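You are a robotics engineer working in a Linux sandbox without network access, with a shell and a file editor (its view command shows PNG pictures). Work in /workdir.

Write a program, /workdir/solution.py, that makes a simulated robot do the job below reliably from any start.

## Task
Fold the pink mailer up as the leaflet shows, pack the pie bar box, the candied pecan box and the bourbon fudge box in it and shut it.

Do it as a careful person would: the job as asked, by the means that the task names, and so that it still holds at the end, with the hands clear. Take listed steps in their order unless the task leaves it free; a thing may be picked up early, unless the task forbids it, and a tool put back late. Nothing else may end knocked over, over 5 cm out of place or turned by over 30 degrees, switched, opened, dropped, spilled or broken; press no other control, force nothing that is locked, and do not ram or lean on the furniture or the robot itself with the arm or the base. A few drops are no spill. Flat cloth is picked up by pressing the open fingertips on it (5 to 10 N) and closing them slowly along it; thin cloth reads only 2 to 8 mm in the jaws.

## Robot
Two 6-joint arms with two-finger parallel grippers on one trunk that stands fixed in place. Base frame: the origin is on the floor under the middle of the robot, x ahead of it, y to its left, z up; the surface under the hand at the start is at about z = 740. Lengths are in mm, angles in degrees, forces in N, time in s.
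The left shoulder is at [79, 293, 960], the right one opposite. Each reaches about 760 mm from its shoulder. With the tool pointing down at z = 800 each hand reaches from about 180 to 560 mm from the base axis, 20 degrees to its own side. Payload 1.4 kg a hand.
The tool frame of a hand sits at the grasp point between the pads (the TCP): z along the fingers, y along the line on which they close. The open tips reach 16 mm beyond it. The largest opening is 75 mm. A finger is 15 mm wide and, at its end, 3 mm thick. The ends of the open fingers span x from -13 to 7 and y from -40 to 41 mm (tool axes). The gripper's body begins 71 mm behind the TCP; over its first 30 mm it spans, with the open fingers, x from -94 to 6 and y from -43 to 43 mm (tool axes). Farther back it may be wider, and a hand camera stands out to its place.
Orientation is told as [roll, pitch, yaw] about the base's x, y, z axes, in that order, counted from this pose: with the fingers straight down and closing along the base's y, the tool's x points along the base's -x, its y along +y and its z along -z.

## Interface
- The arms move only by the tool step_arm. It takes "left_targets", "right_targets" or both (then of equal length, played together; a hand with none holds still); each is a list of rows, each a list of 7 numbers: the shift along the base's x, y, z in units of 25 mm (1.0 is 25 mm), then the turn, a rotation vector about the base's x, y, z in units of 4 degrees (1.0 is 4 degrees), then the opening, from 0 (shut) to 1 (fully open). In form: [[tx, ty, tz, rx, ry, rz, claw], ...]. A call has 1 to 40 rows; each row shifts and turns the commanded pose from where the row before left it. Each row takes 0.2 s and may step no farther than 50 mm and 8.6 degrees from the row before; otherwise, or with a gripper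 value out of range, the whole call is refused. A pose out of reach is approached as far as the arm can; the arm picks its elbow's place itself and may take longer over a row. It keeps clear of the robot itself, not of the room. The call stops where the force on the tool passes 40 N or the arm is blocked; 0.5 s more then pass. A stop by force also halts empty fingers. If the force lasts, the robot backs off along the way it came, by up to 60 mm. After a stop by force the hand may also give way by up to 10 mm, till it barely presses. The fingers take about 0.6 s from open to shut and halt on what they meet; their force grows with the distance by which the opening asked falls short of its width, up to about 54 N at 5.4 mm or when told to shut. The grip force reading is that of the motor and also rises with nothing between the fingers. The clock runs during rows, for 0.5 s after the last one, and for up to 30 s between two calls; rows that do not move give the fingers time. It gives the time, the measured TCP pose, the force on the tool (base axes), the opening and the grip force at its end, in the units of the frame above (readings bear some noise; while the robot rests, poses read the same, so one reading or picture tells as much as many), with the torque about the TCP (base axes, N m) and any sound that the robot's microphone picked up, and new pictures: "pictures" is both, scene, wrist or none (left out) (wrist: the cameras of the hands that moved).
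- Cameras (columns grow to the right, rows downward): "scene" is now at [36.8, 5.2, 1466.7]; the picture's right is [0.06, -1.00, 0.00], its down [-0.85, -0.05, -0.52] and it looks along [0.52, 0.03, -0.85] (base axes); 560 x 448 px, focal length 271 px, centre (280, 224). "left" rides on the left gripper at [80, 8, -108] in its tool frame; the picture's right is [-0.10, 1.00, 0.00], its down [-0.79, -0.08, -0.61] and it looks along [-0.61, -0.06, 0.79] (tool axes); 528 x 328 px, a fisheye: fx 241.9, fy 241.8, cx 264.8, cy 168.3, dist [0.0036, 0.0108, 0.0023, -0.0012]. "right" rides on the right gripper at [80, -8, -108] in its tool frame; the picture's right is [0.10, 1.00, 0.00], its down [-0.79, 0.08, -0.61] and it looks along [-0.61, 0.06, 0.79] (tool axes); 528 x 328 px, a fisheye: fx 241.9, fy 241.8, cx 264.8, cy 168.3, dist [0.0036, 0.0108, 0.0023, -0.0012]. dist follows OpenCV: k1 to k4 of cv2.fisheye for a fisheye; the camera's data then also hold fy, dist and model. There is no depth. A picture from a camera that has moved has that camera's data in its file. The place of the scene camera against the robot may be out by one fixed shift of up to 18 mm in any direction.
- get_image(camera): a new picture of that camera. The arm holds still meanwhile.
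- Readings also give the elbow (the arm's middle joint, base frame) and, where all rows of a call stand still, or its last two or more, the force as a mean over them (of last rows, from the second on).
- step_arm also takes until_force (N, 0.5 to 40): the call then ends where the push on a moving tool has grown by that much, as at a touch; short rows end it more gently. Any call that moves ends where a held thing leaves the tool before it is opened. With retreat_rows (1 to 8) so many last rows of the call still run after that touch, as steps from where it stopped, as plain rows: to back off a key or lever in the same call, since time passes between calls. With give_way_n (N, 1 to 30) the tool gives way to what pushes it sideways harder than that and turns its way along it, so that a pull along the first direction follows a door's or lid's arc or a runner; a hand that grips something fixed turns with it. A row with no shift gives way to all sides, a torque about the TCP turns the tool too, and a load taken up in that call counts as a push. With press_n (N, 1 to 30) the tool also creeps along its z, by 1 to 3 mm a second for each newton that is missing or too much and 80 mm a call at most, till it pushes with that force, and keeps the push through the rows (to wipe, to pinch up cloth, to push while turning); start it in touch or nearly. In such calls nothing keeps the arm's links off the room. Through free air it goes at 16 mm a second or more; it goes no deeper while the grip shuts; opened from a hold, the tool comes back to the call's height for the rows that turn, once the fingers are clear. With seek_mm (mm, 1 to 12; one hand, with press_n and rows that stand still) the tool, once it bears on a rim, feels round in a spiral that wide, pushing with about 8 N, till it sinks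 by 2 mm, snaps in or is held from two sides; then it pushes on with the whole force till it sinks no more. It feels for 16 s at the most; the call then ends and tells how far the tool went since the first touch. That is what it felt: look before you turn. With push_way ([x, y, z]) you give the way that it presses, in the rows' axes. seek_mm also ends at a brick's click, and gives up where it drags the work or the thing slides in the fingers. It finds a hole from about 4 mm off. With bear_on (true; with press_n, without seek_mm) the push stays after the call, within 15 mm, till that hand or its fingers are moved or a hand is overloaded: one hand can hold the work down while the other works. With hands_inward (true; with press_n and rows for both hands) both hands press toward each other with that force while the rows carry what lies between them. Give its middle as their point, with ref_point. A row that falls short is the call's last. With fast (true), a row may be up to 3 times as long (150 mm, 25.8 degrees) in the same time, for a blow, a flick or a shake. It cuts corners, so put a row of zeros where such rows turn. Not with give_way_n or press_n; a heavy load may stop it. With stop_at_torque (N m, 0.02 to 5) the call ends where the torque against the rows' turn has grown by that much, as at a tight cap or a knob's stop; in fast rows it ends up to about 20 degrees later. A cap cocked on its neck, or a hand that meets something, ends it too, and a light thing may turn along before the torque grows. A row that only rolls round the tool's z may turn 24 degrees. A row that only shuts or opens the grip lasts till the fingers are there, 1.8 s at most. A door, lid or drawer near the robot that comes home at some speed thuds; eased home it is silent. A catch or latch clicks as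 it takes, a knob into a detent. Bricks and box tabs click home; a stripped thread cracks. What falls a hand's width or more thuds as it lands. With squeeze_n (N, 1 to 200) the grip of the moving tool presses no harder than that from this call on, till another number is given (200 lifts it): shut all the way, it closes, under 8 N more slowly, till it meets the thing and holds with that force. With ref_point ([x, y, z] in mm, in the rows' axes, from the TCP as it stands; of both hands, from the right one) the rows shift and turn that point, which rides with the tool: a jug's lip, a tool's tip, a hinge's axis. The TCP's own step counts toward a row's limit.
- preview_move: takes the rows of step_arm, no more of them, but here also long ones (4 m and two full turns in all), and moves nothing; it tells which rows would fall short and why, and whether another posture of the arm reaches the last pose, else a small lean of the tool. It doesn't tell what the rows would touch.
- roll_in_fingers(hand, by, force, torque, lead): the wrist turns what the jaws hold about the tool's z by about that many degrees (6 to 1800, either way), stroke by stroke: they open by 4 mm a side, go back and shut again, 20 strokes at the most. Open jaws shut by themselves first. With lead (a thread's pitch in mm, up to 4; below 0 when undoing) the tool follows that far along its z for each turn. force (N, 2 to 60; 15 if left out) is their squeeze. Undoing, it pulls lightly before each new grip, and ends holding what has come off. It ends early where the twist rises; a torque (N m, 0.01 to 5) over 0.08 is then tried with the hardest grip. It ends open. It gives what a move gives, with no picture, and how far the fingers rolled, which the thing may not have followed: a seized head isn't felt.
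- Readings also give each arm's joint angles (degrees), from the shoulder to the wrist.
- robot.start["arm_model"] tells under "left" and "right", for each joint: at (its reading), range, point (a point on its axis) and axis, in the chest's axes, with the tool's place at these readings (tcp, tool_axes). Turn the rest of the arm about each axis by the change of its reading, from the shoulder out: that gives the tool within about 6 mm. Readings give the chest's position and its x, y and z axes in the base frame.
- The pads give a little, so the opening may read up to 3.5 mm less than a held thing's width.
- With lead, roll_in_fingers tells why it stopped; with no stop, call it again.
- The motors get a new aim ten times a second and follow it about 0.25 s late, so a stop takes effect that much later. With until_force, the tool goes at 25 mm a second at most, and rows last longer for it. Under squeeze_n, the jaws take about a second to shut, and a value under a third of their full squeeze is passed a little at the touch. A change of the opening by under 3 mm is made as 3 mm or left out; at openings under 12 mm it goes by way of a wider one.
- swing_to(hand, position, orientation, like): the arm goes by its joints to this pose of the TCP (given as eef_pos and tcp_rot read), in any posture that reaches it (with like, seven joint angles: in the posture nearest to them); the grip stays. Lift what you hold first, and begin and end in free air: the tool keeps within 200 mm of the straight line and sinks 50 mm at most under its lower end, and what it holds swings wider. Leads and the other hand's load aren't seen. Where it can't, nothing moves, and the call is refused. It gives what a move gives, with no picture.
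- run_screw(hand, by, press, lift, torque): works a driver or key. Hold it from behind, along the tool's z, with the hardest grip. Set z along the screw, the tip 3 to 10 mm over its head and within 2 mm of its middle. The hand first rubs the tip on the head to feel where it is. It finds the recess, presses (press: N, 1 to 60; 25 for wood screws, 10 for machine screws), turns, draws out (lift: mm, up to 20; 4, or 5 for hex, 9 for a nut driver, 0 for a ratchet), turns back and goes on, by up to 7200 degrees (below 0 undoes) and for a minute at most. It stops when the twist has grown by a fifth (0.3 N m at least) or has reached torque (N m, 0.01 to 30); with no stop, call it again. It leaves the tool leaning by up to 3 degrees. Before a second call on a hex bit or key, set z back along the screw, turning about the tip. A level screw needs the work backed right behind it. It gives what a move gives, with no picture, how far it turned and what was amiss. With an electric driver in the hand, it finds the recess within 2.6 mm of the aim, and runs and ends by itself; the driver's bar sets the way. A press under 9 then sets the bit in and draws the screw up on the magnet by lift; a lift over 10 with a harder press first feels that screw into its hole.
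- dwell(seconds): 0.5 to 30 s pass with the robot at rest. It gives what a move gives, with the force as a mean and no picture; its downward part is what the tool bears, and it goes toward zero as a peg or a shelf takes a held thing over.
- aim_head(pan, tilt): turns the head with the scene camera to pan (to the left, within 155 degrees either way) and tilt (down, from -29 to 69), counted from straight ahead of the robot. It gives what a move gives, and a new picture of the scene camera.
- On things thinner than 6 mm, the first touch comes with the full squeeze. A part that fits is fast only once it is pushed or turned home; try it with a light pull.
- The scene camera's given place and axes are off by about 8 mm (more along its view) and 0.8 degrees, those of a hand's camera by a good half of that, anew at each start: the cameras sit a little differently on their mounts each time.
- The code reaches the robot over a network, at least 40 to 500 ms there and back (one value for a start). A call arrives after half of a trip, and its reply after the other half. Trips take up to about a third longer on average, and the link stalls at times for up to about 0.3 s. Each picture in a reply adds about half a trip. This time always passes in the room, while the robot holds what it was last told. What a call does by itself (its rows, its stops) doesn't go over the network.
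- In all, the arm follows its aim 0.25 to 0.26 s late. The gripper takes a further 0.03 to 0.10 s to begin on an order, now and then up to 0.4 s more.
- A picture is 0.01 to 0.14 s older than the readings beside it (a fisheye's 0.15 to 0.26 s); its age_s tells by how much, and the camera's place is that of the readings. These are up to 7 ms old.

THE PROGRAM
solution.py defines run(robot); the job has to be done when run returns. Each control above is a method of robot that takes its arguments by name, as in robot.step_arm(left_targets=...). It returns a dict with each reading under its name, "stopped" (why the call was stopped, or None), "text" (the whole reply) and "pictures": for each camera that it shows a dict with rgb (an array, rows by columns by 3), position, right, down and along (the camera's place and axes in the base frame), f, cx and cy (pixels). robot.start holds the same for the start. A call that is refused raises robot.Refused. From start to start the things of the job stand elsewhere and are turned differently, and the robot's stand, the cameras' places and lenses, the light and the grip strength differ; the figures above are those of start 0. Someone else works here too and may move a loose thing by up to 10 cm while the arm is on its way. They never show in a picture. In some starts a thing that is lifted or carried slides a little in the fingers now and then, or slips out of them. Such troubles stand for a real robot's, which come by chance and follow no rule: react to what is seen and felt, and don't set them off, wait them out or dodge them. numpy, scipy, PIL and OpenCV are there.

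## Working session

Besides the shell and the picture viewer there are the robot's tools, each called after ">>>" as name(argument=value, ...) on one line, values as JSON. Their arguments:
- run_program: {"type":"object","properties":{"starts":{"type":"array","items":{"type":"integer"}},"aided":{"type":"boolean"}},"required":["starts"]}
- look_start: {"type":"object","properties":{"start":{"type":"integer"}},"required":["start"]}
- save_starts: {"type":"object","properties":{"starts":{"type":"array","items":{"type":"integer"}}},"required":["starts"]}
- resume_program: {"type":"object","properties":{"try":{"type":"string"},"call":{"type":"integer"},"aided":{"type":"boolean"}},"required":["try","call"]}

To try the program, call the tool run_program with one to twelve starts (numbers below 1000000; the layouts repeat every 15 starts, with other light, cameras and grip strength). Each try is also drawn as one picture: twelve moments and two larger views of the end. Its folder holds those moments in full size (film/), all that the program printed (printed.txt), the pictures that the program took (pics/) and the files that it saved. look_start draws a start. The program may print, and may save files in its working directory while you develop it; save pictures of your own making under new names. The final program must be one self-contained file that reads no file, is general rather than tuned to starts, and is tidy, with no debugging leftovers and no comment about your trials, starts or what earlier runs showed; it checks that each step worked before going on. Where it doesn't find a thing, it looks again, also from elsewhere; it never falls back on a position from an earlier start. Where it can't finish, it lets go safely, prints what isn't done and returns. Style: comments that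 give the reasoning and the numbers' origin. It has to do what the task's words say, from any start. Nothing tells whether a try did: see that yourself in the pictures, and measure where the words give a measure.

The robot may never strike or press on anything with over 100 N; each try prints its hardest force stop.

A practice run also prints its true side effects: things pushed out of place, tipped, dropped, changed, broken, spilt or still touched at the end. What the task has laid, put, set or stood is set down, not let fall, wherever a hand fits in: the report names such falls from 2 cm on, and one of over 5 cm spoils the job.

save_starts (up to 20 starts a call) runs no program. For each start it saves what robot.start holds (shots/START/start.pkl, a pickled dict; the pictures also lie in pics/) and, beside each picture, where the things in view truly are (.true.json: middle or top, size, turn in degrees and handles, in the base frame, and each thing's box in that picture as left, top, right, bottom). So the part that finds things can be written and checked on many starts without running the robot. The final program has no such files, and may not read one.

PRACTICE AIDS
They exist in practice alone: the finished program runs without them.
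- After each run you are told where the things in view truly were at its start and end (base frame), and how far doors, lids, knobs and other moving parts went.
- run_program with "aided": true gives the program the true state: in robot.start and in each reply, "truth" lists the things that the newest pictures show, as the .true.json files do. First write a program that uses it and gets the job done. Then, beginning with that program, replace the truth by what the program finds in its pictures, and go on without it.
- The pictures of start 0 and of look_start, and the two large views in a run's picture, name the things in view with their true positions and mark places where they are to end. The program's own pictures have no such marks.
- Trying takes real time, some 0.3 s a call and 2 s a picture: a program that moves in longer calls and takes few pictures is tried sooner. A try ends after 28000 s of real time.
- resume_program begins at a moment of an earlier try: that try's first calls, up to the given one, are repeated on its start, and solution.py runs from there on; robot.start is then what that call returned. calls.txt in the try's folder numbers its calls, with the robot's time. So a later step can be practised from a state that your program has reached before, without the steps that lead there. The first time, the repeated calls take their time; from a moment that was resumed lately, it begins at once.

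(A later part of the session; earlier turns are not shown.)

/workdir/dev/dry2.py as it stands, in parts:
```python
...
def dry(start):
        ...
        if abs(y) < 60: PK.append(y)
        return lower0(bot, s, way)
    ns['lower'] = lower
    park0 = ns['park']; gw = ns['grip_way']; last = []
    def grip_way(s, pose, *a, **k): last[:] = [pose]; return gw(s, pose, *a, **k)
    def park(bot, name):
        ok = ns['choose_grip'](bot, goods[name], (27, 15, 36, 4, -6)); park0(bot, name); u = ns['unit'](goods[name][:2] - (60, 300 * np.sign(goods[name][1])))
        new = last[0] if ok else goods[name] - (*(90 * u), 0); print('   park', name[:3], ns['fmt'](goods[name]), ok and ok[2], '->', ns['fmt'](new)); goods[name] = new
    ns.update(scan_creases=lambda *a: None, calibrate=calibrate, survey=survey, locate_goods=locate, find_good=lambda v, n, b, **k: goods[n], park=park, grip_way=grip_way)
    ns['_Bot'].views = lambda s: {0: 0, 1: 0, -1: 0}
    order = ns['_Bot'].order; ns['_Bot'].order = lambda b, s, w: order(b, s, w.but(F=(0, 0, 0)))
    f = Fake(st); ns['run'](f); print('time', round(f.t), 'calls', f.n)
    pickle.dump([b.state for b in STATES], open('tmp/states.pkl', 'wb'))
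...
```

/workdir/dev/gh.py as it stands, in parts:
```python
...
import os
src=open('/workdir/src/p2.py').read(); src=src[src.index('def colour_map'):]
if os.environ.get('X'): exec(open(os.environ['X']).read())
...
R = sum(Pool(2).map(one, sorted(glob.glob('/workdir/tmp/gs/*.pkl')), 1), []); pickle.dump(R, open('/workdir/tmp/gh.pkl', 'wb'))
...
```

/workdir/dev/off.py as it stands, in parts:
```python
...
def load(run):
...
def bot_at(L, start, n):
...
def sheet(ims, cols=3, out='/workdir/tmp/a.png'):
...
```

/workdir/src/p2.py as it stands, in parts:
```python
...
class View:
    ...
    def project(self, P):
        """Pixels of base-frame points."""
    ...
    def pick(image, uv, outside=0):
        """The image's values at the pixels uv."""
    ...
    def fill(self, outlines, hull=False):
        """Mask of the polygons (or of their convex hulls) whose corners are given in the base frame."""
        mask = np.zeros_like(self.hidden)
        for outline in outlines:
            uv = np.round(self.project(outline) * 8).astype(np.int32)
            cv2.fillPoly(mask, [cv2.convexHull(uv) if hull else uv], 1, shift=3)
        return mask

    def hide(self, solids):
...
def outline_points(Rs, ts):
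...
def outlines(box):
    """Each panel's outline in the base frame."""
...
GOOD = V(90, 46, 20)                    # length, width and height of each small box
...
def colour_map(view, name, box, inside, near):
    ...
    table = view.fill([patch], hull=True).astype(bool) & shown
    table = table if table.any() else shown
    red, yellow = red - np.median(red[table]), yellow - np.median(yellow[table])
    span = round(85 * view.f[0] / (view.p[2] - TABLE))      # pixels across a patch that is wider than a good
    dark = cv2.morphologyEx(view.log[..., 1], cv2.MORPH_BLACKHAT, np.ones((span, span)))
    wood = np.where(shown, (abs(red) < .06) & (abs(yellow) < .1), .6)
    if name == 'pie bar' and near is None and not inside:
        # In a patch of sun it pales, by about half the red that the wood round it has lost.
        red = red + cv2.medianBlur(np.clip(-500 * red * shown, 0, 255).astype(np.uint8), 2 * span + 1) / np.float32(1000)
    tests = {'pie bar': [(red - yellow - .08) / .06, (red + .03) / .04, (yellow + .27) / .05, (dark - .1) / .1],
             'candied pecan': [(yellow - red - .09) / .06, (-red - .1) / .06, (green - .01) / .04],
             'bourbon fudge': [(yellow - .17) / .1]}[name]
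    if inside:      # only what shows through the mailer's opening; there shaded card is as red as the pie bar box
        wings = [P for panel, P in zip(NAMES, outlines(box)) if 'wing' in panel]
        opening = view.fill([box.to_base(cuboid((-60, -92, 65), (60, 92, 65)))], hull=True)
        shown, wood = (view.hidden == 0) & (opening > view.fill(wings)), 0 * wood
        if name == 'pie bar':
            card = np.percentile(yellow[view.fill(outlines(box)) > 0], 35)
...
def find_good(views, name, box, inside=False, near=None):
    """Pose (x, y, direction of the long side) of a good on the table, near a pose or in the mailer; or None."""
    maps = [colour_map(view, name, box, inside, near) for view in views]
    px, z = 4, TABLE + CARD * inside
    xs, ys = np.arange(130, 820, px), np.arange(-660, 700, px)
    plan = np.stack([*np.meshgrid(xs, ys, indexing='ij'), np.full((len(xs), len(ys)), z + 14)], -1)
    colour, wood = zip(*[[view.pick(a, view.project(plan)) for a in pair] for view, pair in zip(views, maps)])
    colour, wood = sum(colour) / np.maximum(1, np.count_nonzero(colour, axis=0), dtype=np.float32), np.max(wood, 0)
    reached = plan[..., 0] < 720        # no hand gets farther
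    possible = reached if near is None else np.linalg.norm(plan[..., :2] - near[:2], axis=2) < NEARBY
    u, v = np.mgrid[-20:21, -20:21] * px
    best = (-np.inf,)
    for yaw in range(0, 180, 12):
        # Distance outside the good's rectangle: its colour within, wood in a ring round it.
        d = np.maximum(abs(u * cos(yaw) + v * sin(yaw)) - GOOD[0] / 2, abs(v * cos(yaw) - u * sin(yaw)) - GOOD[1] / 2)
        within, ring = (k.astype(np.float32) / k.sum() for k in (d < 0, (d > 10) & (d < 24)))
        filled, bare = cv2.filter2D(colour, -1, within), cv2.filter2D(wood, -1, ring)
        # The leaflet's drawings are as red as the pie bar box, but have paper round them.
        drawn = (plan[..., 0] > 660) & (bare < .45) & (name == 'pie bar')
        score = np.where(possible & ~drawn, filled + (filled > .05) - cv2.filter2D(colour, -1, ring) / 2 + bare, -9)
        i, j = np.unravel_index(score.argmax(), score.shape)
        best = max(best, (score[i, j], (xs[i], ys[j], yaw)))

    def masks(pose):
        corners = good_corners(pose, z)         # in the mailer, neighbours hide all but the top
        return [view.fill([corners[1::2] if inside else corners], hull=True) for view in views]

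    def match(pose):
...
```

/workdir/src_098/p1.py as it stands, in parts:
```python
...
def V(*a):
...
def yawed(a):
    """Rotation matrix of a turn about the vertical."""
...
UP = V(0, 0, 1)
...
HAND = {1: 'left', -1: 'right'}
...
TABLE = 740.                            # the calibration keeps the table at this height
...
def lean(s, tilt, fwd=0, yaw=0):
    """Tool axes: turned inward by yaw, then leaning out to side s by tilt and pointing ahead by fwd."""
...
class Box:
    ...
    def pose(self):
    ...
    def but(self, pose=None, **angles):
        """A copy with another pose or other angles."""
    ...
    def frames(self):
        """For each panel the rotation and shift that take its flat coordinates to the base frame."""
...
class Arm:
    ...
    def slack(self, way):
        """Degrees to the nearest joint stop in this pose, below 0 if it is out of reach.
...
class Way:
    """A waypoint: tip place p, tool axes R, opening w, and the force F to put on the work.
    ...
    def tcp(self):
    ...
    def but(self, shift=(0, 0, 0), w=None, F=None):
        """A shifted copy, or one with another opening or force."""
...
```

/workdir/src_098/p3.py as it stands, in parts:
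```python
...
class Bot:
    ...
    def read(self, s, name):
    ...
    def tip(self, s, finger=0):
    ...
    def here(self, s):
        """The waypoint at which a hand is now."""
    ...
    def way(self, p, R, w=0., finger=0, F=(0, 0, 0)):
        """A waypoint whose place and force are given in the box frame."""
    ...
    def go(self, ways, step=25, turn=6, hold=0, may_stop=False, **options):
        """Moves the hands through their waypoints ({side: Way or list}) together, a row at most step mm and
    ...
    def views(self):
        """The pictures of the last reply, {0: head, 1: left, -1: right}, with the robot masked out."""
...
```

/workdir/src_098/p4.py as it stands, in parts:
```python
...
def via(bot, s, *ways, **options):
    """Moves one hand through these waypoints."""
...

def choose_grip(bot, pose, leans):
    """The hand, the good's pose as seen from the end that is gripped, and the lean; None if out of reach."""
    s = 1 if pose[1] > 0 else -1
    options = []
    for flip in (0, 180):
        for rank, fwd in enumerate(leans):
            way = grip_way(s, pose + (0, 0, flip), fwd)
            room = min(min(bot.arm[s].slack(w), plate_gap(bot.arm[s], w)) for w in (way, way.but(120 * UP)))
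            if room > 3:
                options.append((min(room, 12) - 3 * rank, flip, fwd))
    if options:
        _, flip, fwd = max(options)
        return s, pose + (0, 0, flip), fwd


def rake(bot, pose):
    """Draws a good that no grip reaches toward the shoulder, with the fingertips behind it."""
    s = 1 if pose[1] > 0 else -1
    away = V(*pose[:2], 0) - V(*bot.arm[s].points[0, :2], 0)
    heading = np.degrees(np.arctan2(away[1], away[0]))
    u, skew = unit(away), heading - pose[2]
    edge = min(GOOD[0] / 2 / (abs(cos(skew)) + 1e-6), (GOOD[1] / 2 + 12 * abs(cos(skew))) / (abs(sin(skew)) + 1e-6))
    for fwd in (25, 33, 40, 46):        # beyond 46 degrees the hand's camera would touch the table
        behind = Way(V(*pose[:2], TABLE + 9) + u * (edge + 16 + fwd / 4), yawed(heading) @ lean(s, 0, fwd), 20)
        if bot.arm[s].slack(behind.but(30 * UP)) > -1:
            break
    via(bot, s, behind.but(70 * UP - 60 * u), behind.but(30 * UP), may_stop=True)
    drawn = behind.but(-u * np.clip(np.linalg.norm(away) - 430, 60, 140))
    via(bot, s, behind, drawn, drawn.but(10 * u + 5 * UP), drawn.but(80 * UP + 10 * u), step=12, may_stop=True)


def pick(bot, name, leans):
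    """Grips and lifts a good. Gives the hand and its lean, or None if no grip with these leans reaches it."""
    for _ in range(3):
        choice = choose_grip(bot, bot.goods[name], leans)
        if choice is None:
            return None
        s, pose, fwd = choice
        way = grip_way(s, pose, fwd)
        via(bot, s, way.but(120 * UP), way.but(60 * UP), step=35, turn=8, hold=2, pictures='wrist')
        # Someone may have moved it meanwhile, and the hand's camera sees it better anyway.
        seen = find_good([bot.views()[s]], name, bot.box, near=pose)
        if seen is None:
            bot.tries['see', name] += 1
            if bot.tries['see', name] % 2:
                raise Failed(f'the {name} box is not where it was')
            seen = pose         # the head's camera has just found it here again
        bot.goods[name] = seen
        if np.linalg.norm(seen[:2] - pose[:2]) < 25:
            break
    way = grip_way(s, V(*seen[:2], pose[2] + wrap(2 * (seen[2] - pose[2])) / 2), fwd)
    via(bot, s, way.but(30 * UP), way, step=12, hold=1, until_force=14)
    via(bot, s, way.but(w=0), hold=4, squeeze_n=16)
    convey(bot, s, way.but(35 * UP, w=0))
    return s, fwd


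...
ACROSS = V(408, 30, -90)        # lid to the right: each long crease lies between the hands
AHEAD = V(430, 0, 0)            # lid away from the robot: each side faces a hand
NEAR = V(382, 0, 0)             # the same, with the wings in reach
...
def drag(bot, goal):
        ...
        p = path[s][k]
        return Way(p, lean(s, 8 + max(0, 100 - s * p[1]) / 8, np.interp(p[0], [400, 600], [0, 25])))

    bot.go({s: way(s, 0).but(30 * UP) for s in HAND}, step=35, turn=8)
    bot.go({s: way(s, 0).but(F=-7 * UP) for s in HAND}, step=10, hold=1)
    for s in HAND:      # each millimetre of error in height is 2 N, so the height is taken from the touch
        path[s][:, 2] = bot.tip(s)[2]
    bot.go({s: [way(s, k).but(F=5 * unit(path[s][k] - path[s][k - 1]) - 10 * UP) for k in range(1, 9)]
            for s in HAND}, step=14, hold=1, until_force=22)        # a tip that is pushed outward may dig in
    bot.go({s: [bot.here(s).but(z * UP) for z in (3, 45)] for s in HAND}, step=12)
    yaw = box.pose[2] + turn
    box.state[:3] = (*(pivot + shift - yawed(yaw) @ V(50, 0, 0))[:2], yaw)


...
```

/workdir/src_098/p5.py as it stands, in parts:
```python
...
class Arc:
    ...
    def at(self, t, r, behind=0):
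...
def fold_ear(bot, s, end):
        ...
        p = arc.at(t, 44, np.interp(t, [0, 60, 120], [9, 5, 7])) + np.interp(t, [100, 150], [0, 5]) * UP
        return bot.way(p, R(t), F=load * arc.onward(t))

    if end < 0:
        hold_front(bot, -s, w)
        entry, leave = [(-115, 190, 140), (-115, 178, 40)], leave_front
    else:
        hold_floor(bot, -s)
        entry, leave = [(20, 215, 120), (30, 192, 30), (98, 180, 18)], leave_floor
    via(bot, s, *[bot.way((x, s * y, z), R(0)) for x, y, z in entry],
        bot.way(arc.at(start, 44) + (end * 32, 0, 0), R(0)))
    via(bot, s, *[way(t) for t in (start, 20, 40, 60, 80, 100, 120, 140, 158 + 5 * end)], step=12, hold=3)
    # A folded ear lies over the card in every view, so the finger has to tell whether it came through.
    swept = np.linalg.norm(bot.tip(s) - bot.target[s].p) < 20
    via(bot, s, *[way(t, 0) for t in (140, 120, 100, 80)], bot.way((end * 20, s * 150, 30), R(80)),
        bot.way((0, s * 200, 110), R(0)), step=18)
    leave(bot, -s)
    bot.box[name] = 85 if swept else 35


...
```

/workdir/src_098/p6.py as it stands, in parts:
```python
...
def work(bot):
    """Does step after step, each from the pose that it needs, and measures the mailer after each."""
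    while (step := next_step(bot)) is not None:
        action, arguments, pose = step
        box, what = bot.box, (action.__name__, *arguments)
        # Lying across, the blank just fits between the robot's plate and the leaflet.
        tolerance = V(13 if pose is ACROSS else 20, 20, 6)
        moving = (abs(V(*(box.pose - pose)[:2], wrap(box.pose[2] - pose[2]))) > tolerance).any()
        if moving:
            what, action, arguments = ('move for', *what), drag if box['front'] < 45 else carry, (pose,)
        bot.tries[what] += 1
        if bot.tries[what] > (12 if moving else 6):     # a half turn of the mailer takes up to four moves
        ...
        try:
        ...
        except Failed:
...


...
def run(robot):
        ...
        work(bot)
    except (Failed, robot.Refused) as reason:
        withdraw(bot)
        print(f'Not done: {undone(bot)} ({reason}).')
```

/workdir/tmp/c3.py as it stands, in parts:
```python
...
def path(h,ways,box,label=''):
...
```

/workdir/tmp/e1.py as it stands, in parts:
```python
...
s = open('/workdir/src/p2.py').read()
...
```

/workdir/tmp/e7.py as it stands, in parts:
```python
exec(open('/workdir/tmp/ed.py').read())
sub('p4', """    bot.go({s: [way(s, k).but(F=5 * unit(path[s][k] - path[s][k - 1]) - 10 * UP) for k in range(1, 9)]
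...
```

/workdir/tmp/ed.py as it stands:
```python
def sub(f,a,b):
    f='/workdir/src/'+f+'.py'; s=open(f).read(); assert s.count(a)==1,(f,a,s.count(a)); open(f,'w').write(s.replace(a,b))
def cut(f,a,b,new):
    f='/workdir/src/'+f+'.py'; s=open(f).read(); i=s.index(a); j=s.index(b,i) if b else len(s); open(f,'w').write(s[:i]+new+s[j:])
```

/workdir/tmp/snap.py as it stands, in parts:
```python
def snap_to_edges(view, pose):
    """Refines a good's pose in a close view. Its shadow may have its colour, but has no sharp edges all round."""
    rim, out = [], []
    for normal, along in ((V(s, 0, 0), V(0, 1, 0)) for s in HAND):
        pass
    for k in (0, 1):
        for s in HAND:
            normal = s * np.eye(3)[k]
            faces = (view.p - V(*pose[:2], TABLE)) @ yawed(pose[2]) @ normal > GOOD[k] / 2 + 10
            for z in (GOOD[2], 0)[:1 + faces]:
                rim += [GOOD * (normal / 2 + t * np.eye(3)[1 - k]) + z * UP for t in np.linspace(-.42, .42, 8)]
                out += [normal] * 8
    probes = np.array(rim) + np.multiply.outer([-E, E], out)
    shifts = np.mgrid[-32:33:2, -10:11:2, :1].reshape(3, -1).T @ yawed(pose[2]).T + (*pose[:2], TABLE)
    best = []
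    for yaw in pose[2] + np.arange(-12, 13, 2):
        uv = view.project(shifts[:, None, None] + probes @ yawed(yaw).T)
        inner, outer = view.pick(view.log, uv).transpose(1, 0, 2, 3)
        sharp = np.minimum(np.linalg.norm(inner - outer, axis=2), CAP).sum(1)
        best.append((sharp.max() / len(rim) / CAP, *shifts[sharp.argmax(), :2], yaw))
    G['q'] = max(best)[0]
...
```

```bash
cd /workdir && cat > tmp/e.py <<'E'
exec(open('/workdir/tmp/ed.py').read())
sub('p2','''        red = red + cv2.medianBlur(np.clip(-500 * red * shown, 0, 255).astype(np.uint8), 2 * span + 1) / np.float32(1000)
''','''        lost = cv2.medianBlur(np.clip(-500 * red * shown, 0, 255).astype(np.uint8), 2 * span + 1)
        red = red + lost.astype(np.float32) / 1000
''')
sub('p2','''    reached = plan[..., 0] < 720        # no hand gets farther
''','''    reached = np.hypot(plan[..., 0] - 80, abs(plan[..., 1]) - 300) < 720        # from the nearer shoulder
''')
open('/workdir/src/p2.py','a').write('''

def snap_to_edges(view, pose):
    """Refines a good's pose in a close view; None if no outline of its size is there.

    In glare a shadow may have the good's colour, but only the good has sharp edges all round."""
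    eye, probes = (view.p - V(*pose[:2], TABLE)) @ yawed(pose[2]), []
    for out in V((1, 0, 0), (-1, 0, 0), (0, 1, 0), (0, -1, 0)):
        foot = [GOOD * (out / 2 + t * np.cross(UP, out)) for t in np.linspace(-.42, .42, 8)]
        facing = eye @ out > GOOD @ abs(out) / 2 + 10
        probes += [(p - 1.5 * out, p + 1.5 * out) for p in [p + GOOD[2] * UP for p in foot] + foot * int(facing)]
    places = np.mgrid[-32:33:2, -10:11:2, :1].reshape(3, -1).T @ yawed(pose[2]).T + (*pose[:2], TABLE)
    found = []
    for yaw in pose[2] + np.arange(-12, 13, 2):
        colours = view.pick(view.log, view.project(places[:, None, None] + V(*probes) @ yawed(yaw).T))
        sharp = np.minimum(np.linalg.norm(colours[:, :, 0] - colours[:, :, 1], axis=2) / .3, 1).mean(1)
        found.append((sharp.max(), *places[sharp.argmax(), :2], yaw))
    sharpness, *pose = max(found)
    return V(*pose) if sharpness > .65 else None        # a good in full view rates 0.75 or more
''')
sub('p4','''        seen = find_good([bot.views()[s]], name, bot.box, near=pose)
        if seen is None:
''','''        view = bot.views()[s]
        by_colour = find_good([view], name, bot.box, near=pose)
        by_edges = snap_to_edges(view, pose if by_colour is None else by_colour)
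        seen = by_colour if by_edges is None else by_edges
        if seen is None:
''')
sub('p4','''        if np.linalg.norm(seen[:2] - pose[:2]) < 25:
''','''        if np.linalg.norm(seen[:2] - pose[:2]) < 16:        # more than the head's error: it may still be moving
''')
sub('p4','''    for fwd in (25, 33, 40, 46):        # beyond 46 degrees the hand's camera would touch the table
        behind = Way(V(*pose[:2], TABLE + 9) + u * (edge + 16 + fwd / 4), yawed(heading) @ lean(s, 0, fwd), 20)
        if bot.arm[s].slack(behind.but(30 * UP)) > -1:
            break
''','''    # Beyond 46 degrees the hand's camera would touch the table, so it is rolled to the side. If even that falls
    # short, the fingertips come down on the good's top and draw it by friction.
    reaches = [(fwd, 0, 0) for fwd in (25, 33, 40, 46)] + [(54, 90, short) for short in range(0, 90, 6)]
    for fwd, roll, short in reaches:
        p = V(*pose[:2], TABLE + 9) + u * (edge + 16 + fwd / 4 - short)
        behind = Way(p, yawed(heading) @ lean(s, 0, fwd, roll), 0 if roll else 20)
        if bot.arm[s].slack(behind) > -1:
            break
''')
sub('p4','''            for s in HAND}, step=14, hold=1, until_force=22)        # a tip that is pushed outward may dig in
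    bot.go({s: [bot.here(s).but(z * UP) for z in (3, 45)] for s in HAND}, step=12)
    yaw = box.pose[2] + turn
    box.state[:3] = (*(pivot + shift - yawed(yaw) @ V(50, 0, 0))[:2], yaw)
''','''            for s in HAND}, step=14, hold=1, until_force=27, may_stop=True)     # a tip may dig in
    done = sum(np.linalg.norm(path[s] - bot.tip(s), axis=1) for s in HAND).argmin() / 8
    bot.go({s: [bot.here(s).but(z * UP) for z in (3, 45)] for s in HAND}, step=12)
    yaw = box.pose[2] + done * turn
    box.state[:3] = (*(pivot + done * shift - yawed(yaw) @ V(50, 0, 0))[:2], yaw)
''')
sub('p4','AHEAD = V(430, 0, 0) ','AHEAD = V(424, 0, 0) ')
sub('p5','''        entry, leave = [(20, 215, 120), (30, 192, 30), (98, 180, 18)], leave_floor
    via(bot, s, *[bot.way((x, s * y, z), R(0)) for x, y, z in entry],
        bot.way(arc.at(start, 44) + (end * 32, 0, 0), R(0)))
    via(bot, s, *[way(t) for t in (start, 20, 40, 60, 80, 100, 120, 140, 158 + 5 * end)], step=12, hold=3)
''','''        entry, leave = [(20, 215, 120), (30, 194, 30), (108, 182, 18)], leave_floor
    # The outstretched arm lags, so it pauses beside the ear's end; a cut corner would bring it before the ear.
    via(bot, s, *[bot.way((x, s * y, z), R(0)) for x, y, z in entry], hold=2)
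    via(bot, s, bot.way(arc.at(start, 44) + (end * 32, 0, 0), R(0)),
        *[way(t) for t in (start, 20, 40, 60, 80, 100, 120, 140, 158 + 5 * end)], step=12, hold=3)
''')
E
python3 tmp/e.py && ./mk "" && OMP_NUM_THREADS=1 python3 dev/dry2.py 4 q; time OMP_NUM_THREADS=1 python3 dev/gh.py piecanbou 092
```

```text
Traceback (most recent call last):
  File "<string>", line 1877, in run
  File "<string>", line 1768, in run
  File "<string>", line 1098, in clear_table
  File "/workdir/dev/dry2.py", line 84, in park
    ok = ns['choose_grip'](bot, goods[name], (27, 15, 36, 4, -6)); park0(bot, name); u = ns['unit'](goods[name][:2] - (60, 300 * np.sign(goods[name][1])))
                                                                   ~~~~~^^^^^^^^^^^
  File "<string>", line 1856, in wrapped
  File "<string>", line 1083, in park
  File "<string>", line 1017, in pick
  File "<string>", line 618, in snap_to_edges
AttributeError: 'int' object has no attribute 'p'

time 45 calls 15
pie bar right 130 share [0.36, 0.37, 0.37, 0.4, 0.54] best [2.4, 2.43, 2.47, 2.55, 2.87]
   low 098/237 323 384,404,-2 2.61 0.36 1.60 0.00
   low 098/237 385 383,406,-6 2.59 0.36 1.59 0.00
   low 098/237 372 382,404,-2 2.59 0.36 1.60 0.00
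   low 098/237 359 381,404,-4 2.58 0.37 1.57 0.00
   low 098/237 337 384,406,-1 2.60 0.37 1.58 0.00
   low 098/237 363 384,404,6 2.55 0.37 1.80 0.00
   low 098/237 57 374,404,-8 2.44 0.37 1.81 0.00
   low 098/237 402 378,404,0 2.53 0.38 1.81 0.00
  wrong 68
   high 098/238 304 806,-142,92 T False 2.34 0.79 2.73 0.00
   high 098/238 371 806,-142,84 T False 2.33 0.78 2.71 0.00
   high 098/238 330 806,-148,84 T False 2.34 0.78 2.67 0.00
   high 098/238 344 806,-148,93 T False 2.35 0.77 2.70 0.00
   high 092/222 332 517,374,16 T False 2.12 0.41 1.48 0.00
   high 092/222 386 517,372,13 T False 2.13 0.37 1.56 0.00
   high 092/222 359 514,373,16 T False 2.11 0.36 1.50 0.00
   high 092/222 346 514,372,16 T False 2.11 0.36 1.61 0.00
   high 092/222 399 514,370,16 T False 2.13 0.34 1.73 0.00
   high 092/222 373 513,370,17 T False 2.09 0.33 1.72 0.00
   high 092/222 390 504,366,8 T False 2.24 0.19 2.24 0.00
   high 092/222 377 507,369,8 T False 2.25 0.19 2.36 0.00
   high 092/222 336 510,369,8 T False 2.23 0.19 2.44 0.00
   high 092/222 363 502,372,0 T False 2.20 0.14 2.36 0.00
  absent best [2.17, 2.34, 2.35]
  err [[3.0, 6.0, 1.0], [6.0, 10.0, 6.0], [7.0, 16.0, 13.0]]
candied pecan right 181 share [0.3, 0.33, 0.35, 0.39, 0.5] best [1.84, 1.87, 2.04, 2.29, 3.03]
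   low 098/237 372 507,410,178 2.01 0.30 0.69 0.00
   low 098/237 398 508,408,-8 2.04 0.31 0.79 0.00
   low 098/237 385 507,408,176 2.05 0.32 0.77 0.00
   low 098/237 323 507,410,176 2.03 0.32 0.72 0.00
   low 098/237 337 507,408,181 2.05 0.33 0.71 0.00
   low 098/237 74 509,410,180 2.05 0.33 0.71 0.00
   low 098/237 57 536,258,96 2.79 0.34 2.05 0.00
   low 098/237 359 509,412,180 2.02 0.34 0.70 0.00
  wrong 17
  absent best [1.1, 1.1, 1.11]
  err [[4.0, 2.0, 3.0], [9.0, 6.0, 7.0], [11.0, 10.0, 12.0]]
bourbon fudge right 198 share [0.57, 0.58, 0.64, 0.65, 0.84] best [2.58, 2.71, 2.8, 2.88, 3.27]
   low 098/237 341 374,-401,4 3.18 0.57 1.79 0.00
   low 098/237 363 374,-404,-8 3.17 0.57 1.81 0.00
   low 098/237 327 374,-404,0 3.17 0.58 1.85 0.00
   low 098/237 376 374,-404,0 3.18 0.58 1.81 0.00
   low 098/237 402 373,-401,1 3.17 0.58 1.79 0.00
   low 092/221 30 385,-409,0 3.22 0.59 2.19 0.00
   low 098/237 389 373,-404,-3 3.18 0.59 1.79 0.00
   low 098/237 57 374,-402,-2 3.19 0.60 1.79 0.00
  wrong 0
  err [[3.0, 3.0, 1.0], [8.0, 6.0, 4.0], [13.0, 9.0, 8.0]]
real	4m51.899s
user	9m24.893s
sys	0m1.388s
```

```bash
cd /workdir && cat > tmp/e.py <<'E'
exec(open('/workdir/tmp/ed.py').read())
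sub('p2','''        drawn = (plan[..., 0] > 660) & (bare < .45) & (name == 'pie bar')
''','''        drawn = (bare < np.interp(plan[..., 0], [660, 750], [.45, .7], left=-1)) & (name == 'pie bar')
''')
p='/workdir/dev/dry2.py'; s=open(p).read()
open(p,'w').write(s.replace("ns.update(scan_creases=lambda *a: None,","ns.update(scan_creases=lambda *a: None, snap_to_edges=lambda v, p: p,"))
E
python3 tmp/e.py && ./mk "" && OMP_NUM_THREADS=1 python3 dev/dry2.py 4 q; OMP_NUM_THREADS=1 python3 dev/dry2.py 13 q; grep -n "" runs/098_start238/calls.txt | sed -n 296,304p | cut -c1-60; grep "^==" runs/098_start238/trace.txt | tail -9 | cut -c1-60
```

```text
   park bou 528,-297,168 27 -> 380,-415,0
   park pie 386,239,52 27 -> 500,415,0
  ! crease_tuck:1333 ARMS 27@12 /13
  ! fold_ear:1433 l PLATE 14@4 /28
  ! fold_ear:1433 r PLATE 14@4 /28
time 798 calls 299
   park can 692,342,99 None -> 602,336,99
   park can 602,336,99 None -> 512,330,99
   park can 512,330,99 27 -> 560,415,0
   park bou 503,-201,138 27 -> 380,-415,0
  ! crease_tuck:1333 ARMS 27@12 /13
  ! fold_ear:1433 l PLATE 14@4 /28
  ! fold_ear:1433 r PLATE 14@4 /28
time 827 calls 305
296:296 829.0 s step_arm
297:297 831.1 s step_arm
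298:298 837.0 s step_arm
299:299 840.0 s step_arm
300:300 841.4 s swing_to
301:301 844.0 s step_arm
302:302 845.4 s aim_head
303:303 847.1 s aim_head
304:304 848.5 s aim_head
== 268 fold_wing[-1] M[385,5,-2] fr90 ba90 tu42 Lfe87 Lbe82 
== 279 open_lid M[391,3,-2] fr90 ba89 li-24 tu41 Lfe87 Lbe82
== 300 pack['pie bar'] M[391,3,-2] fr90 ba89 li-24 tu41 Lfe8
== 313 pack['candied pecan'] FAILED M[391,3,-2] fr90 ba89 li
== 326 pack['candied pecan'] FAILED M[391,3,-2] fr90 ba89 li
== 340 pack['candied pecan'] FAILED M[391,3,-2] fr90 ba89 li
== 353 pack['candied pecan'] FAILED M[391,3,-2] fr90 ba89 li
== 367 pack['candied pecan'] FAILED M[391,3,-2] fr90 ba89 li
== 380 pack['candied pecan'] FAILED M[391,3,-2] fr90 ba89 li
```

```bash
cd /workdir && for f in runs/09[128]_start*/trace.txt; do grep "scan M\|^== " $f | awk '/scan M/{match($0,/M\[[^]]*\]/); m=substr($0,RSTART+2,RLENGTH-3)} /^==/{ if ($0 ~ /fold_ear/) {printf "%s>", prev}; prev=m; if ($0 ~ /crease_side/ && !d) {d=1}} END{print ""}'; done | head -40
```

```text
430,0,0>436,-8,-3>442,-3,-3>446,5,-0>
432,-2,-1>437,-7,-4>440,-7,-4>445,0,-2>
432,-2,-2>436,-5,-3>439,-2,-3>448,6,-1>
428,-2,-1>432,-6,-2>436,-3,-3>437,4,-2>

436,-2,-1>441,-10,-4>445,-7,-3>436,0,-1>
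430,2,0>436,-6,-3>440,-3,-3>445,2,0>
432,-2,-1>442,-7,-4>445,-5,-3>430,0,-1>
430,0,-1>435,-7,-4>439,-5,-4>446,1,-2>
436,0,0>444,-8,-3>447,-6,-3>430,4,0>
434,-2,0>441,-11,-3>446,-9,-3>430,0,1>
430,0,-2>435,-10,-3>440,-9,-4>445,-1,-2>
430,-2,-1>436,-9,-3>443,-6,-4>449,1,-1>
430,2,0>438,-7,-2>439,-5,-2>447,3,-0>
432,0,-1>441,-4,-2>445,-3,-3>434,2,-1>
434,0,-2>441,-9,-4>442,-8,-4>449,1,-2>
430,0,0>435,-6,-1>438,-5,-1>443,2,1>
432,0,-1>438,-10,-4>439,-10,-4>442,-1,-2>
432,-2,-1>433,-5,-2>436,-4,-2>432,-2,-2>
434,2,0>442,-4,-3>448,1,-2>432,2,0>
432,0,0>438,-5,-2>442,-1,-2>448,2,-1>
432,0,0>437,-7,-2>441,-5,-2>446,5,0>431,3,1>444,10,6>444,15,8>449,14,7>444,15,7>
432,-2,0>437,-10,-3>443,-4,-3>450,2,-1>
434,0,-1>440,-8,-4>442,-6,-4>447,0,-3>
432,0,0>436,-7,-2>441,-4,-2>445,5,1>
438,-4,-2>441,-10,-4>445,-7,-4>448,-1,-2>
430,0,0>437,-8,-2>438,-5,-2>444,3,-0>
432,0,0>438,-7,-2>442,-3,-2>446,4,0>
432,-2,-2>438,-11,-5>441,-7,-5>448,-1,-3>
434,2,0>437,-6,-2>435,-6,-2>443,4,1>
432,0,-2>441,-9,-5>442,-6,-4>442,-6,-4>445,-4,-4>445,-5,-4>447,-5,-5>
428,-4,-1>435,-11,-4>436,-9,-3>444,-3,-2>
434,-2,-1>440,-10,-3>443,-10,-3>430,2,-1>
```

```bash
cd /workdir && cat > tmp/e.py <<'E'
exec(open('/workdir/tmp/ed.py').read())
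sub('p4','AHEAD = V(424, 0, 0) ','AHEAD = V(430, 0, 0) ')
sub('p6','''        moving = (abs(''','''        if pose is AHEAD and bot.tries[what] == 2:      # these steps are at the end of the arms' reach
            tolerance /= 2
        moving = (abs(''')
E
python3 tmp/e.py && ./mk "" && OMP_NUM_THREADS=1 python3 dev/dry2.py 4 q; ./mk "CHEAT=False; FILM=('rake',); STOP=lambda b: len(b.packed)>=2" 098/238 300
```

```text
   park bou 528,-297,168 27 -> 380,-415,0
   park pie 386,239,52 27 -> 500,415,0
  ! crease_tuck:1333 ARMS 27@12 /13
time 798 calls 299
```

>>> resume_program(try="098_start238", call=300, aided=true)

```text
start 238: the program ran to its end; ended at 926 s after 22 calls; force stops 0; side effects: none; picture: runs/101_start238/film.png
truly, at the start (base frame, mm): pink mailer middle [452.0, 54.0, 741.0], turned -124.0 degrees; pie bar box middle [409.0, 417.0, 750.0], turned 73.0 degrees; pink mailer inside top [456.0, 51.0, 743.0], turned -124.0 degrees; candied pecan box middle [692.0, 342.0, 750.0], turned 9.0 degrees; bourbon fudge box middle [503.0, -201.0, 750.0], turned 48.0 degrees; pink mailer right front ear middle [302.0, 0.0, 741.0], turned to -0.0 degrees (shut 90.0, open 0.0); pink mailer right wall top middle [357.0, -87.0, 741.0], turned to 0.0 degrees (shut 90.0, open 0.0); pink mailer right inner wall middle [338.0, -115.0, 741.0], turned to 0.0 degrees (shut 90.0, open 0.0); pink mailer right outer wall middle [377.0, -58.0, 741.0], turned to 0.0 degrees (shut 90.0, open 0.0); pink mailer front wall middle [373.0, 107.0, 741.0], turned to 0.0 degrees (shut 90.0, open 0.0); pink mailer left front ear middle [446.0, 213.0, 741.0], turned to -0.0 degrees (shut 90.0, open 0.0); pink mailer right back ear middle [458.0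, -106.0, 741.0], turned to 0.0 degrees (shut 90.0, open 0.0); pink mailer left outer wall middle [528.0, 165.0, 741.0], turned to 0.0 degrees (shut 90.0, open 0.0); pink mailer left wall top middle [548.0, 194.0, 741.0], turned to 0.0 degrees (shut 90.0, open 0.0); pink mailer left inner wall middle [567.0, 223.0, 741.0], turned to 0.0 degrees (shut 90.0, open 0.0); pink mailer back wall middle [531.0, 0.0, 741.0], turned to -0.0 degrees (shut 90.0, open 0.0)
truly, at the end (base frame, mm): pink mailer middle [391.0, 3.0, 741.0], turned -92.0 degrees; pie bar box middle [390.0, 32.0, 753.0], turned 89.0 degrees; pink mailer inside top [395.0, 3.0, 743.0], turned -92.0 degrees; candied pecan box middle [505.0, 320.0, 750.0], turned 3.0 degrees; bourbon fudge box middle [392.0, -408.0, 750.0], turned 91.0 degrees; pink mailer left lid wing middle [465.0, 90.0, 872.0], turned to 94.9 degrees (shut 90.0, open 0.0); pink mailer left wall top middle [395.0, 103.0, 805.0], turned to 83.1 degrees (shut 90.0, open 0.0); pink mailer left outer wall middle [395.0, 106.0, 773.0], turned to 89.6 degrees (shut 90.0, open 0.0); pink mailer left inner wall middle [395.0, 99.0, 774.0], turned to 96.2 degrees (shut 90.0, open 0.0); pink mailer lid middle [482.0, -1.0, 861.0], turned to -23.5 degrees (shut 90.0, open 0.0); pink mailer back wall middle [456.0, 0.0, 773.0], turned to 89.1 degrees (shut 90.0, open 0.0); pink mailer tuck flap middle [499.0, -1.0, 945.0], turned to 41.1 degrees (shut 90.0, open 0.0); pink mailer front wall middle [327.0, 5.0, 773.0], turned to 89.9 degrees (shut 90.0, open 0.0); pink mailer right lid wing middle [458.0, -90.0, 872.0], turned to 94.6 degrees (shut 90.0, open 0.0); pink mailer right inner wall middle [387.0, -94.0, 774.0], turned to 95.0 degrees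 (shut 90.0, open 0.0); pink mailer right wall top middle [387.0, -97.0, 805.0], turned to 84.3 degrees (shut 90.0, open 0.0)
truly, parts that move: pink mailer right front ear turns from 90 (shut) to 0 (open) degrees: -0 at the start, -68.8 to 165.7 on the way, 89.6 at the end; pink mailer right wall top turns from 90 (shut) to 0 (open) degrees: 0 at the start, -0.1 to 98.6 on the way, 84.3 at the end; pink mailer right inner wall turns from 90 (shut) to 0 (open) degrees: 0 at the start, 0 to 110.5 on the way, 95 at the end; pink mailer right outer wall turns from 90 (shut) to 0 (open) degrees: 0 at the start, -0.1 to 90.4 on the way, 89.6 at the end; pink mailer front wall turns from 90 (shut) to 0 (open) degrees: 0 at the start, 0 to 159.4 on the way, 89.9 at the end; pink mailer left front ear turns from 90 (shut) to 0 (open) degrees: -0 at the start, -68.8 to 166.8 on the way, 89.6 at the end; pink mailer right back ear turns from 90 (shut) to 0 (open) degrees: 0 at the start, -44.8 to 153 on the way, 89.6 at the end; pink mailer left outer wall turns from 90 (shut) to 0 (open) degrees: 0 at the start, -0.1 to 90.4 on the way, 89.6 at the end
  return _methods._mean(a, axis=axis, dtype=dtype,
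  ret = ret.dtype.type(ret / rcount)
Traceback (most recent call last):
  File "solution.py", line 1877, in run
    try: survey(bot, True); work(bot)
                            ~~~~^^^^^
  File "solution.py", line 1745, in work
    action(bot, *arguments)
    ~~~~~~^^^^^^^^^^^^^^^^^
  File "solution.py", line 1858, in wrapped
    try: return f(bot, *a)
                ~^^^^^^^^^
  File "solution.py", line 1598, in pack
    held = pick(bot, name, (30, 24, 34))        # with these leans the hand fits between front wall and lid
  File "solution.py", line 1016, in pick
    by_colour = find_good([view], name, bot.box, near=pose)
  File "solution.py", line 605, in find_good
    pose, score = climb(match, best[1], (6, 6, 8), 3)
                               ~~~~^^^
IndexError: tuple index out of range
```

```bash
cd /workdir && cut -c1-170 runs/101_start238/trace.txt | grep -v "locate_goods\|scan"; cat > tmp/t12.py <<'E'
exec(open('/workdir/dev/off.py').read())
L,st=load('101/238'); ims=[]
for r in L:
    if r['pictures'] and r['tag'].split(':')[0] in ('pick','rake'):
        b,_=bot_at(L,st,r['n'])
        for s,v in b.views().items():
            im=np.ascontiguousarray(b.reply['pictures'][HAND.get(s,'scene')]['rgb'][...,::-1]); ims.append(im)
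            if s: ims.append(np.dstack([v.hidden*255,v.fill(outlines(b.box))*255,0*v.hidden]).astype(np.uint8)); print(r['n'],v.p,v.R[:,2],v.hidden.mean())
sheet(ims,3)
E
python3 tmp/t12.py
```

```text
301 survey:899 l[-11,260,219]F[-1,-0,-0]w0 r[13,-253,221]F[-0,0,2]w0 M[391,3,-2] ba89 li-24 tu41 Lwi95 Lou90 Lto83 Lin96 Rwi95 Rou90 Rto84 Rin95
== 301  M[391,3,-2] ba89 li-24 tu41 Lwi95 Lou90 Lto83 Lin96 Rwi95 Rou90 Rto84 Rin95 | m0.89 e[-0,3,-0] Lin+7
301   packed pie T[-2,29,13,1]t0[0,32,0] can T[355,337,10,-82]t0 bou T[15,-411,10,3]t0
-- 305 goods can [756,318,100]e[-2,-10,4] bou [382,-412,1]e[-10,-4,0]
306 rake:1000 l[393,341,42]F[-9,-1,2]w0
307 rake:1002 l[264,330,87]F[2,-1,-2]w0
308 survey:899 l[-11,260,221]F[1,-0,-1]w0 r[12,-254,220]F[-3,0,-2]w0 M[391,3,-2] ba89 li-24 tu41 Lwi95 Lou90 Lto83 Lin96 Rwi95 Rou90 Rto84 Rin95
309 survey:907
== 309 park['candied pecan'] M[391,3,-2] ba89 li-24 tu41 Lwi95 Lou90 Lto83 Lin96 Rwi95 Rou90 Rto84 Rin95 | m0.91 e[0,2,-0] Lou+7 Lto+7 Lin+7
309   packed pie T[-2,29,13,1]t0[0,32,0] can T[227,329,10,-82]t0 bou T[15,-411,10,3]t0
-- 313 goods can [626,316,88]e[-3,-8,-8] bou [383,-416,8]e[-9,-8,7]
314 rake:1000 l[274,331,41]F[-9,-1,1]w20
315 rake:1002 l[146,320,87]F[0,0,-2]w20
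316 survey:899 l[-13,258,218]F[2,0,2]w0 r[16,-252,223]F[-3,0,-1]w0 M[391,3,-2] ba89 li-24 tu41 Lwi95 Lou90 Lto83 Lin96 Rwi95 Rou90 Rto84 Rin95
317 survey:907
== 317 park['candied pecan'] M[391,3,-2] ba89 li-24 tu41 Lwi95 Lou90 Lto83 Lin96 Rwi95 Rou90 Rto84 Rin95 | m0.88 e[0,3,-0] Lin+9 Rto-6
317   packed pie T[-2,29,13,1]t0[0,32,0] can T[103,321,10,-85]t0 bou T[15,-411,10,3]t0
-- 321 goods can [505,316,90]e[0,-4,-3] bou [385,-416,0]e[-7,-8,-1]
322 pick:1013 l[108,310,71]F[-2,0,2]w72 M[391,3,-2] fr90 ba89 li-24 tu41 Lwi95 Lou90 Lto83 Lin96 Rwi95 Rto84 Rin95
322 [497.6 174.8 883.3] [ 0.1  0.9 -0.4] 0.3124769031781227
```

View /workdir/tmp/a.png

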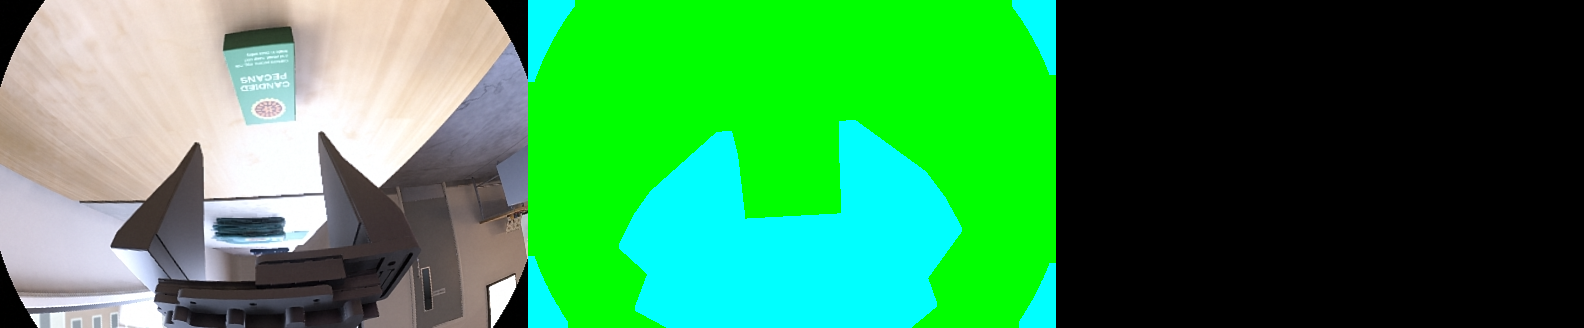

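```bash
cd /workdir && cat > tmp/e.py <<'E'
exec(open('/workdir/tmp/ed.py').read())
sub('p2','''        for outline in outlines:
            uv = np.round(self.project(outline) * 8).astype(np.int32)
            cv2.fillPoly(mask, [cv2.convexHull(uv) if hull else uv], 1, shift=3)
''','''        for outline in outlines:
            if ((outline - self.p) @ self.R[:, 2]).max() > 0:       # from behind a fisheye it would wrap round
                uv = np.round(self.project(outline) * 8).astype(np.int32)
                cv2.fillPoly(mask, [cv2.convexHull(uv) if hull else uv], 1, shift=3)
''')
sub('p4','''def choose_grip(''','''def meets_mailer(box, way):
    """Whether an edge of the mailer lies within the block that the gripper and its camera fill."""
    P = (outline_points(*box.frames()) - way.tcp()) @ way.R
    return ((P > (-96, -60, -200)) & (P < (104, 60, -40))).all(1).any()


def choose_grip(''')
sub('p4','''options.append((min(room, 12) - 3 * rank, flip, fwd))''','''options.append((min(room, 12) - 3 * rank - 30 * meets_mailer(bot.box, way), flip, fwd))''')
sub('p6','''    except (Failed, robot.Refused) as reason:
''','''    except Exception as reason:         # whatever it was, the hands must end clear
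''')
E
python3 tmp/e.py; for k in 0 8 13; do ./mk "" && OMP_NUM_THREADS=1 python3 dev/dry2.py $k q; done; ./mk "CHEAT=False"
```

```text
   park bou 421,-357,36 27 -> 380,-415,0
   park pie 590,273,47 27 -> 500,415,0
  ! crease_tuck:1340 ARMS 27@12 /13
time 797 calls 299
  ! pick:1035 r PLATE 13@6 /7
   park bou 277,-392,-44 4 -> 380,-415,0
   park can 506,309,93 27 -> 380,415,0
  ! pick:1020 l PLATE 14@10 /13
   park pie 237,274,247 -6 -> 500,415,0
  ! crease_tuck:1340 ARMS 27@12 /13
time 832 calls 312
   park can 692,342,99 None -> 602,336,99
   park can 602,336,99 None -> 512,330,99
   park can 512,330,99 27 -> 560,415,0
   park bou 503,-201,138 27 -> 380,-415,0
  ! crease_tuck:1340 ARMS 27@12 /13
time 827 calls 305
```

```bash
cd /workdir && cat >> src/dbg.py <<'E'
_undone = undone
def undone(bot):
    if not isinstance(sys.exc_info()[1], Failed): print(traceback.format_exc()[-900:])
    return _undone(bot)
E
./mk "CHEAT=False"
```

```text
(no output)
```

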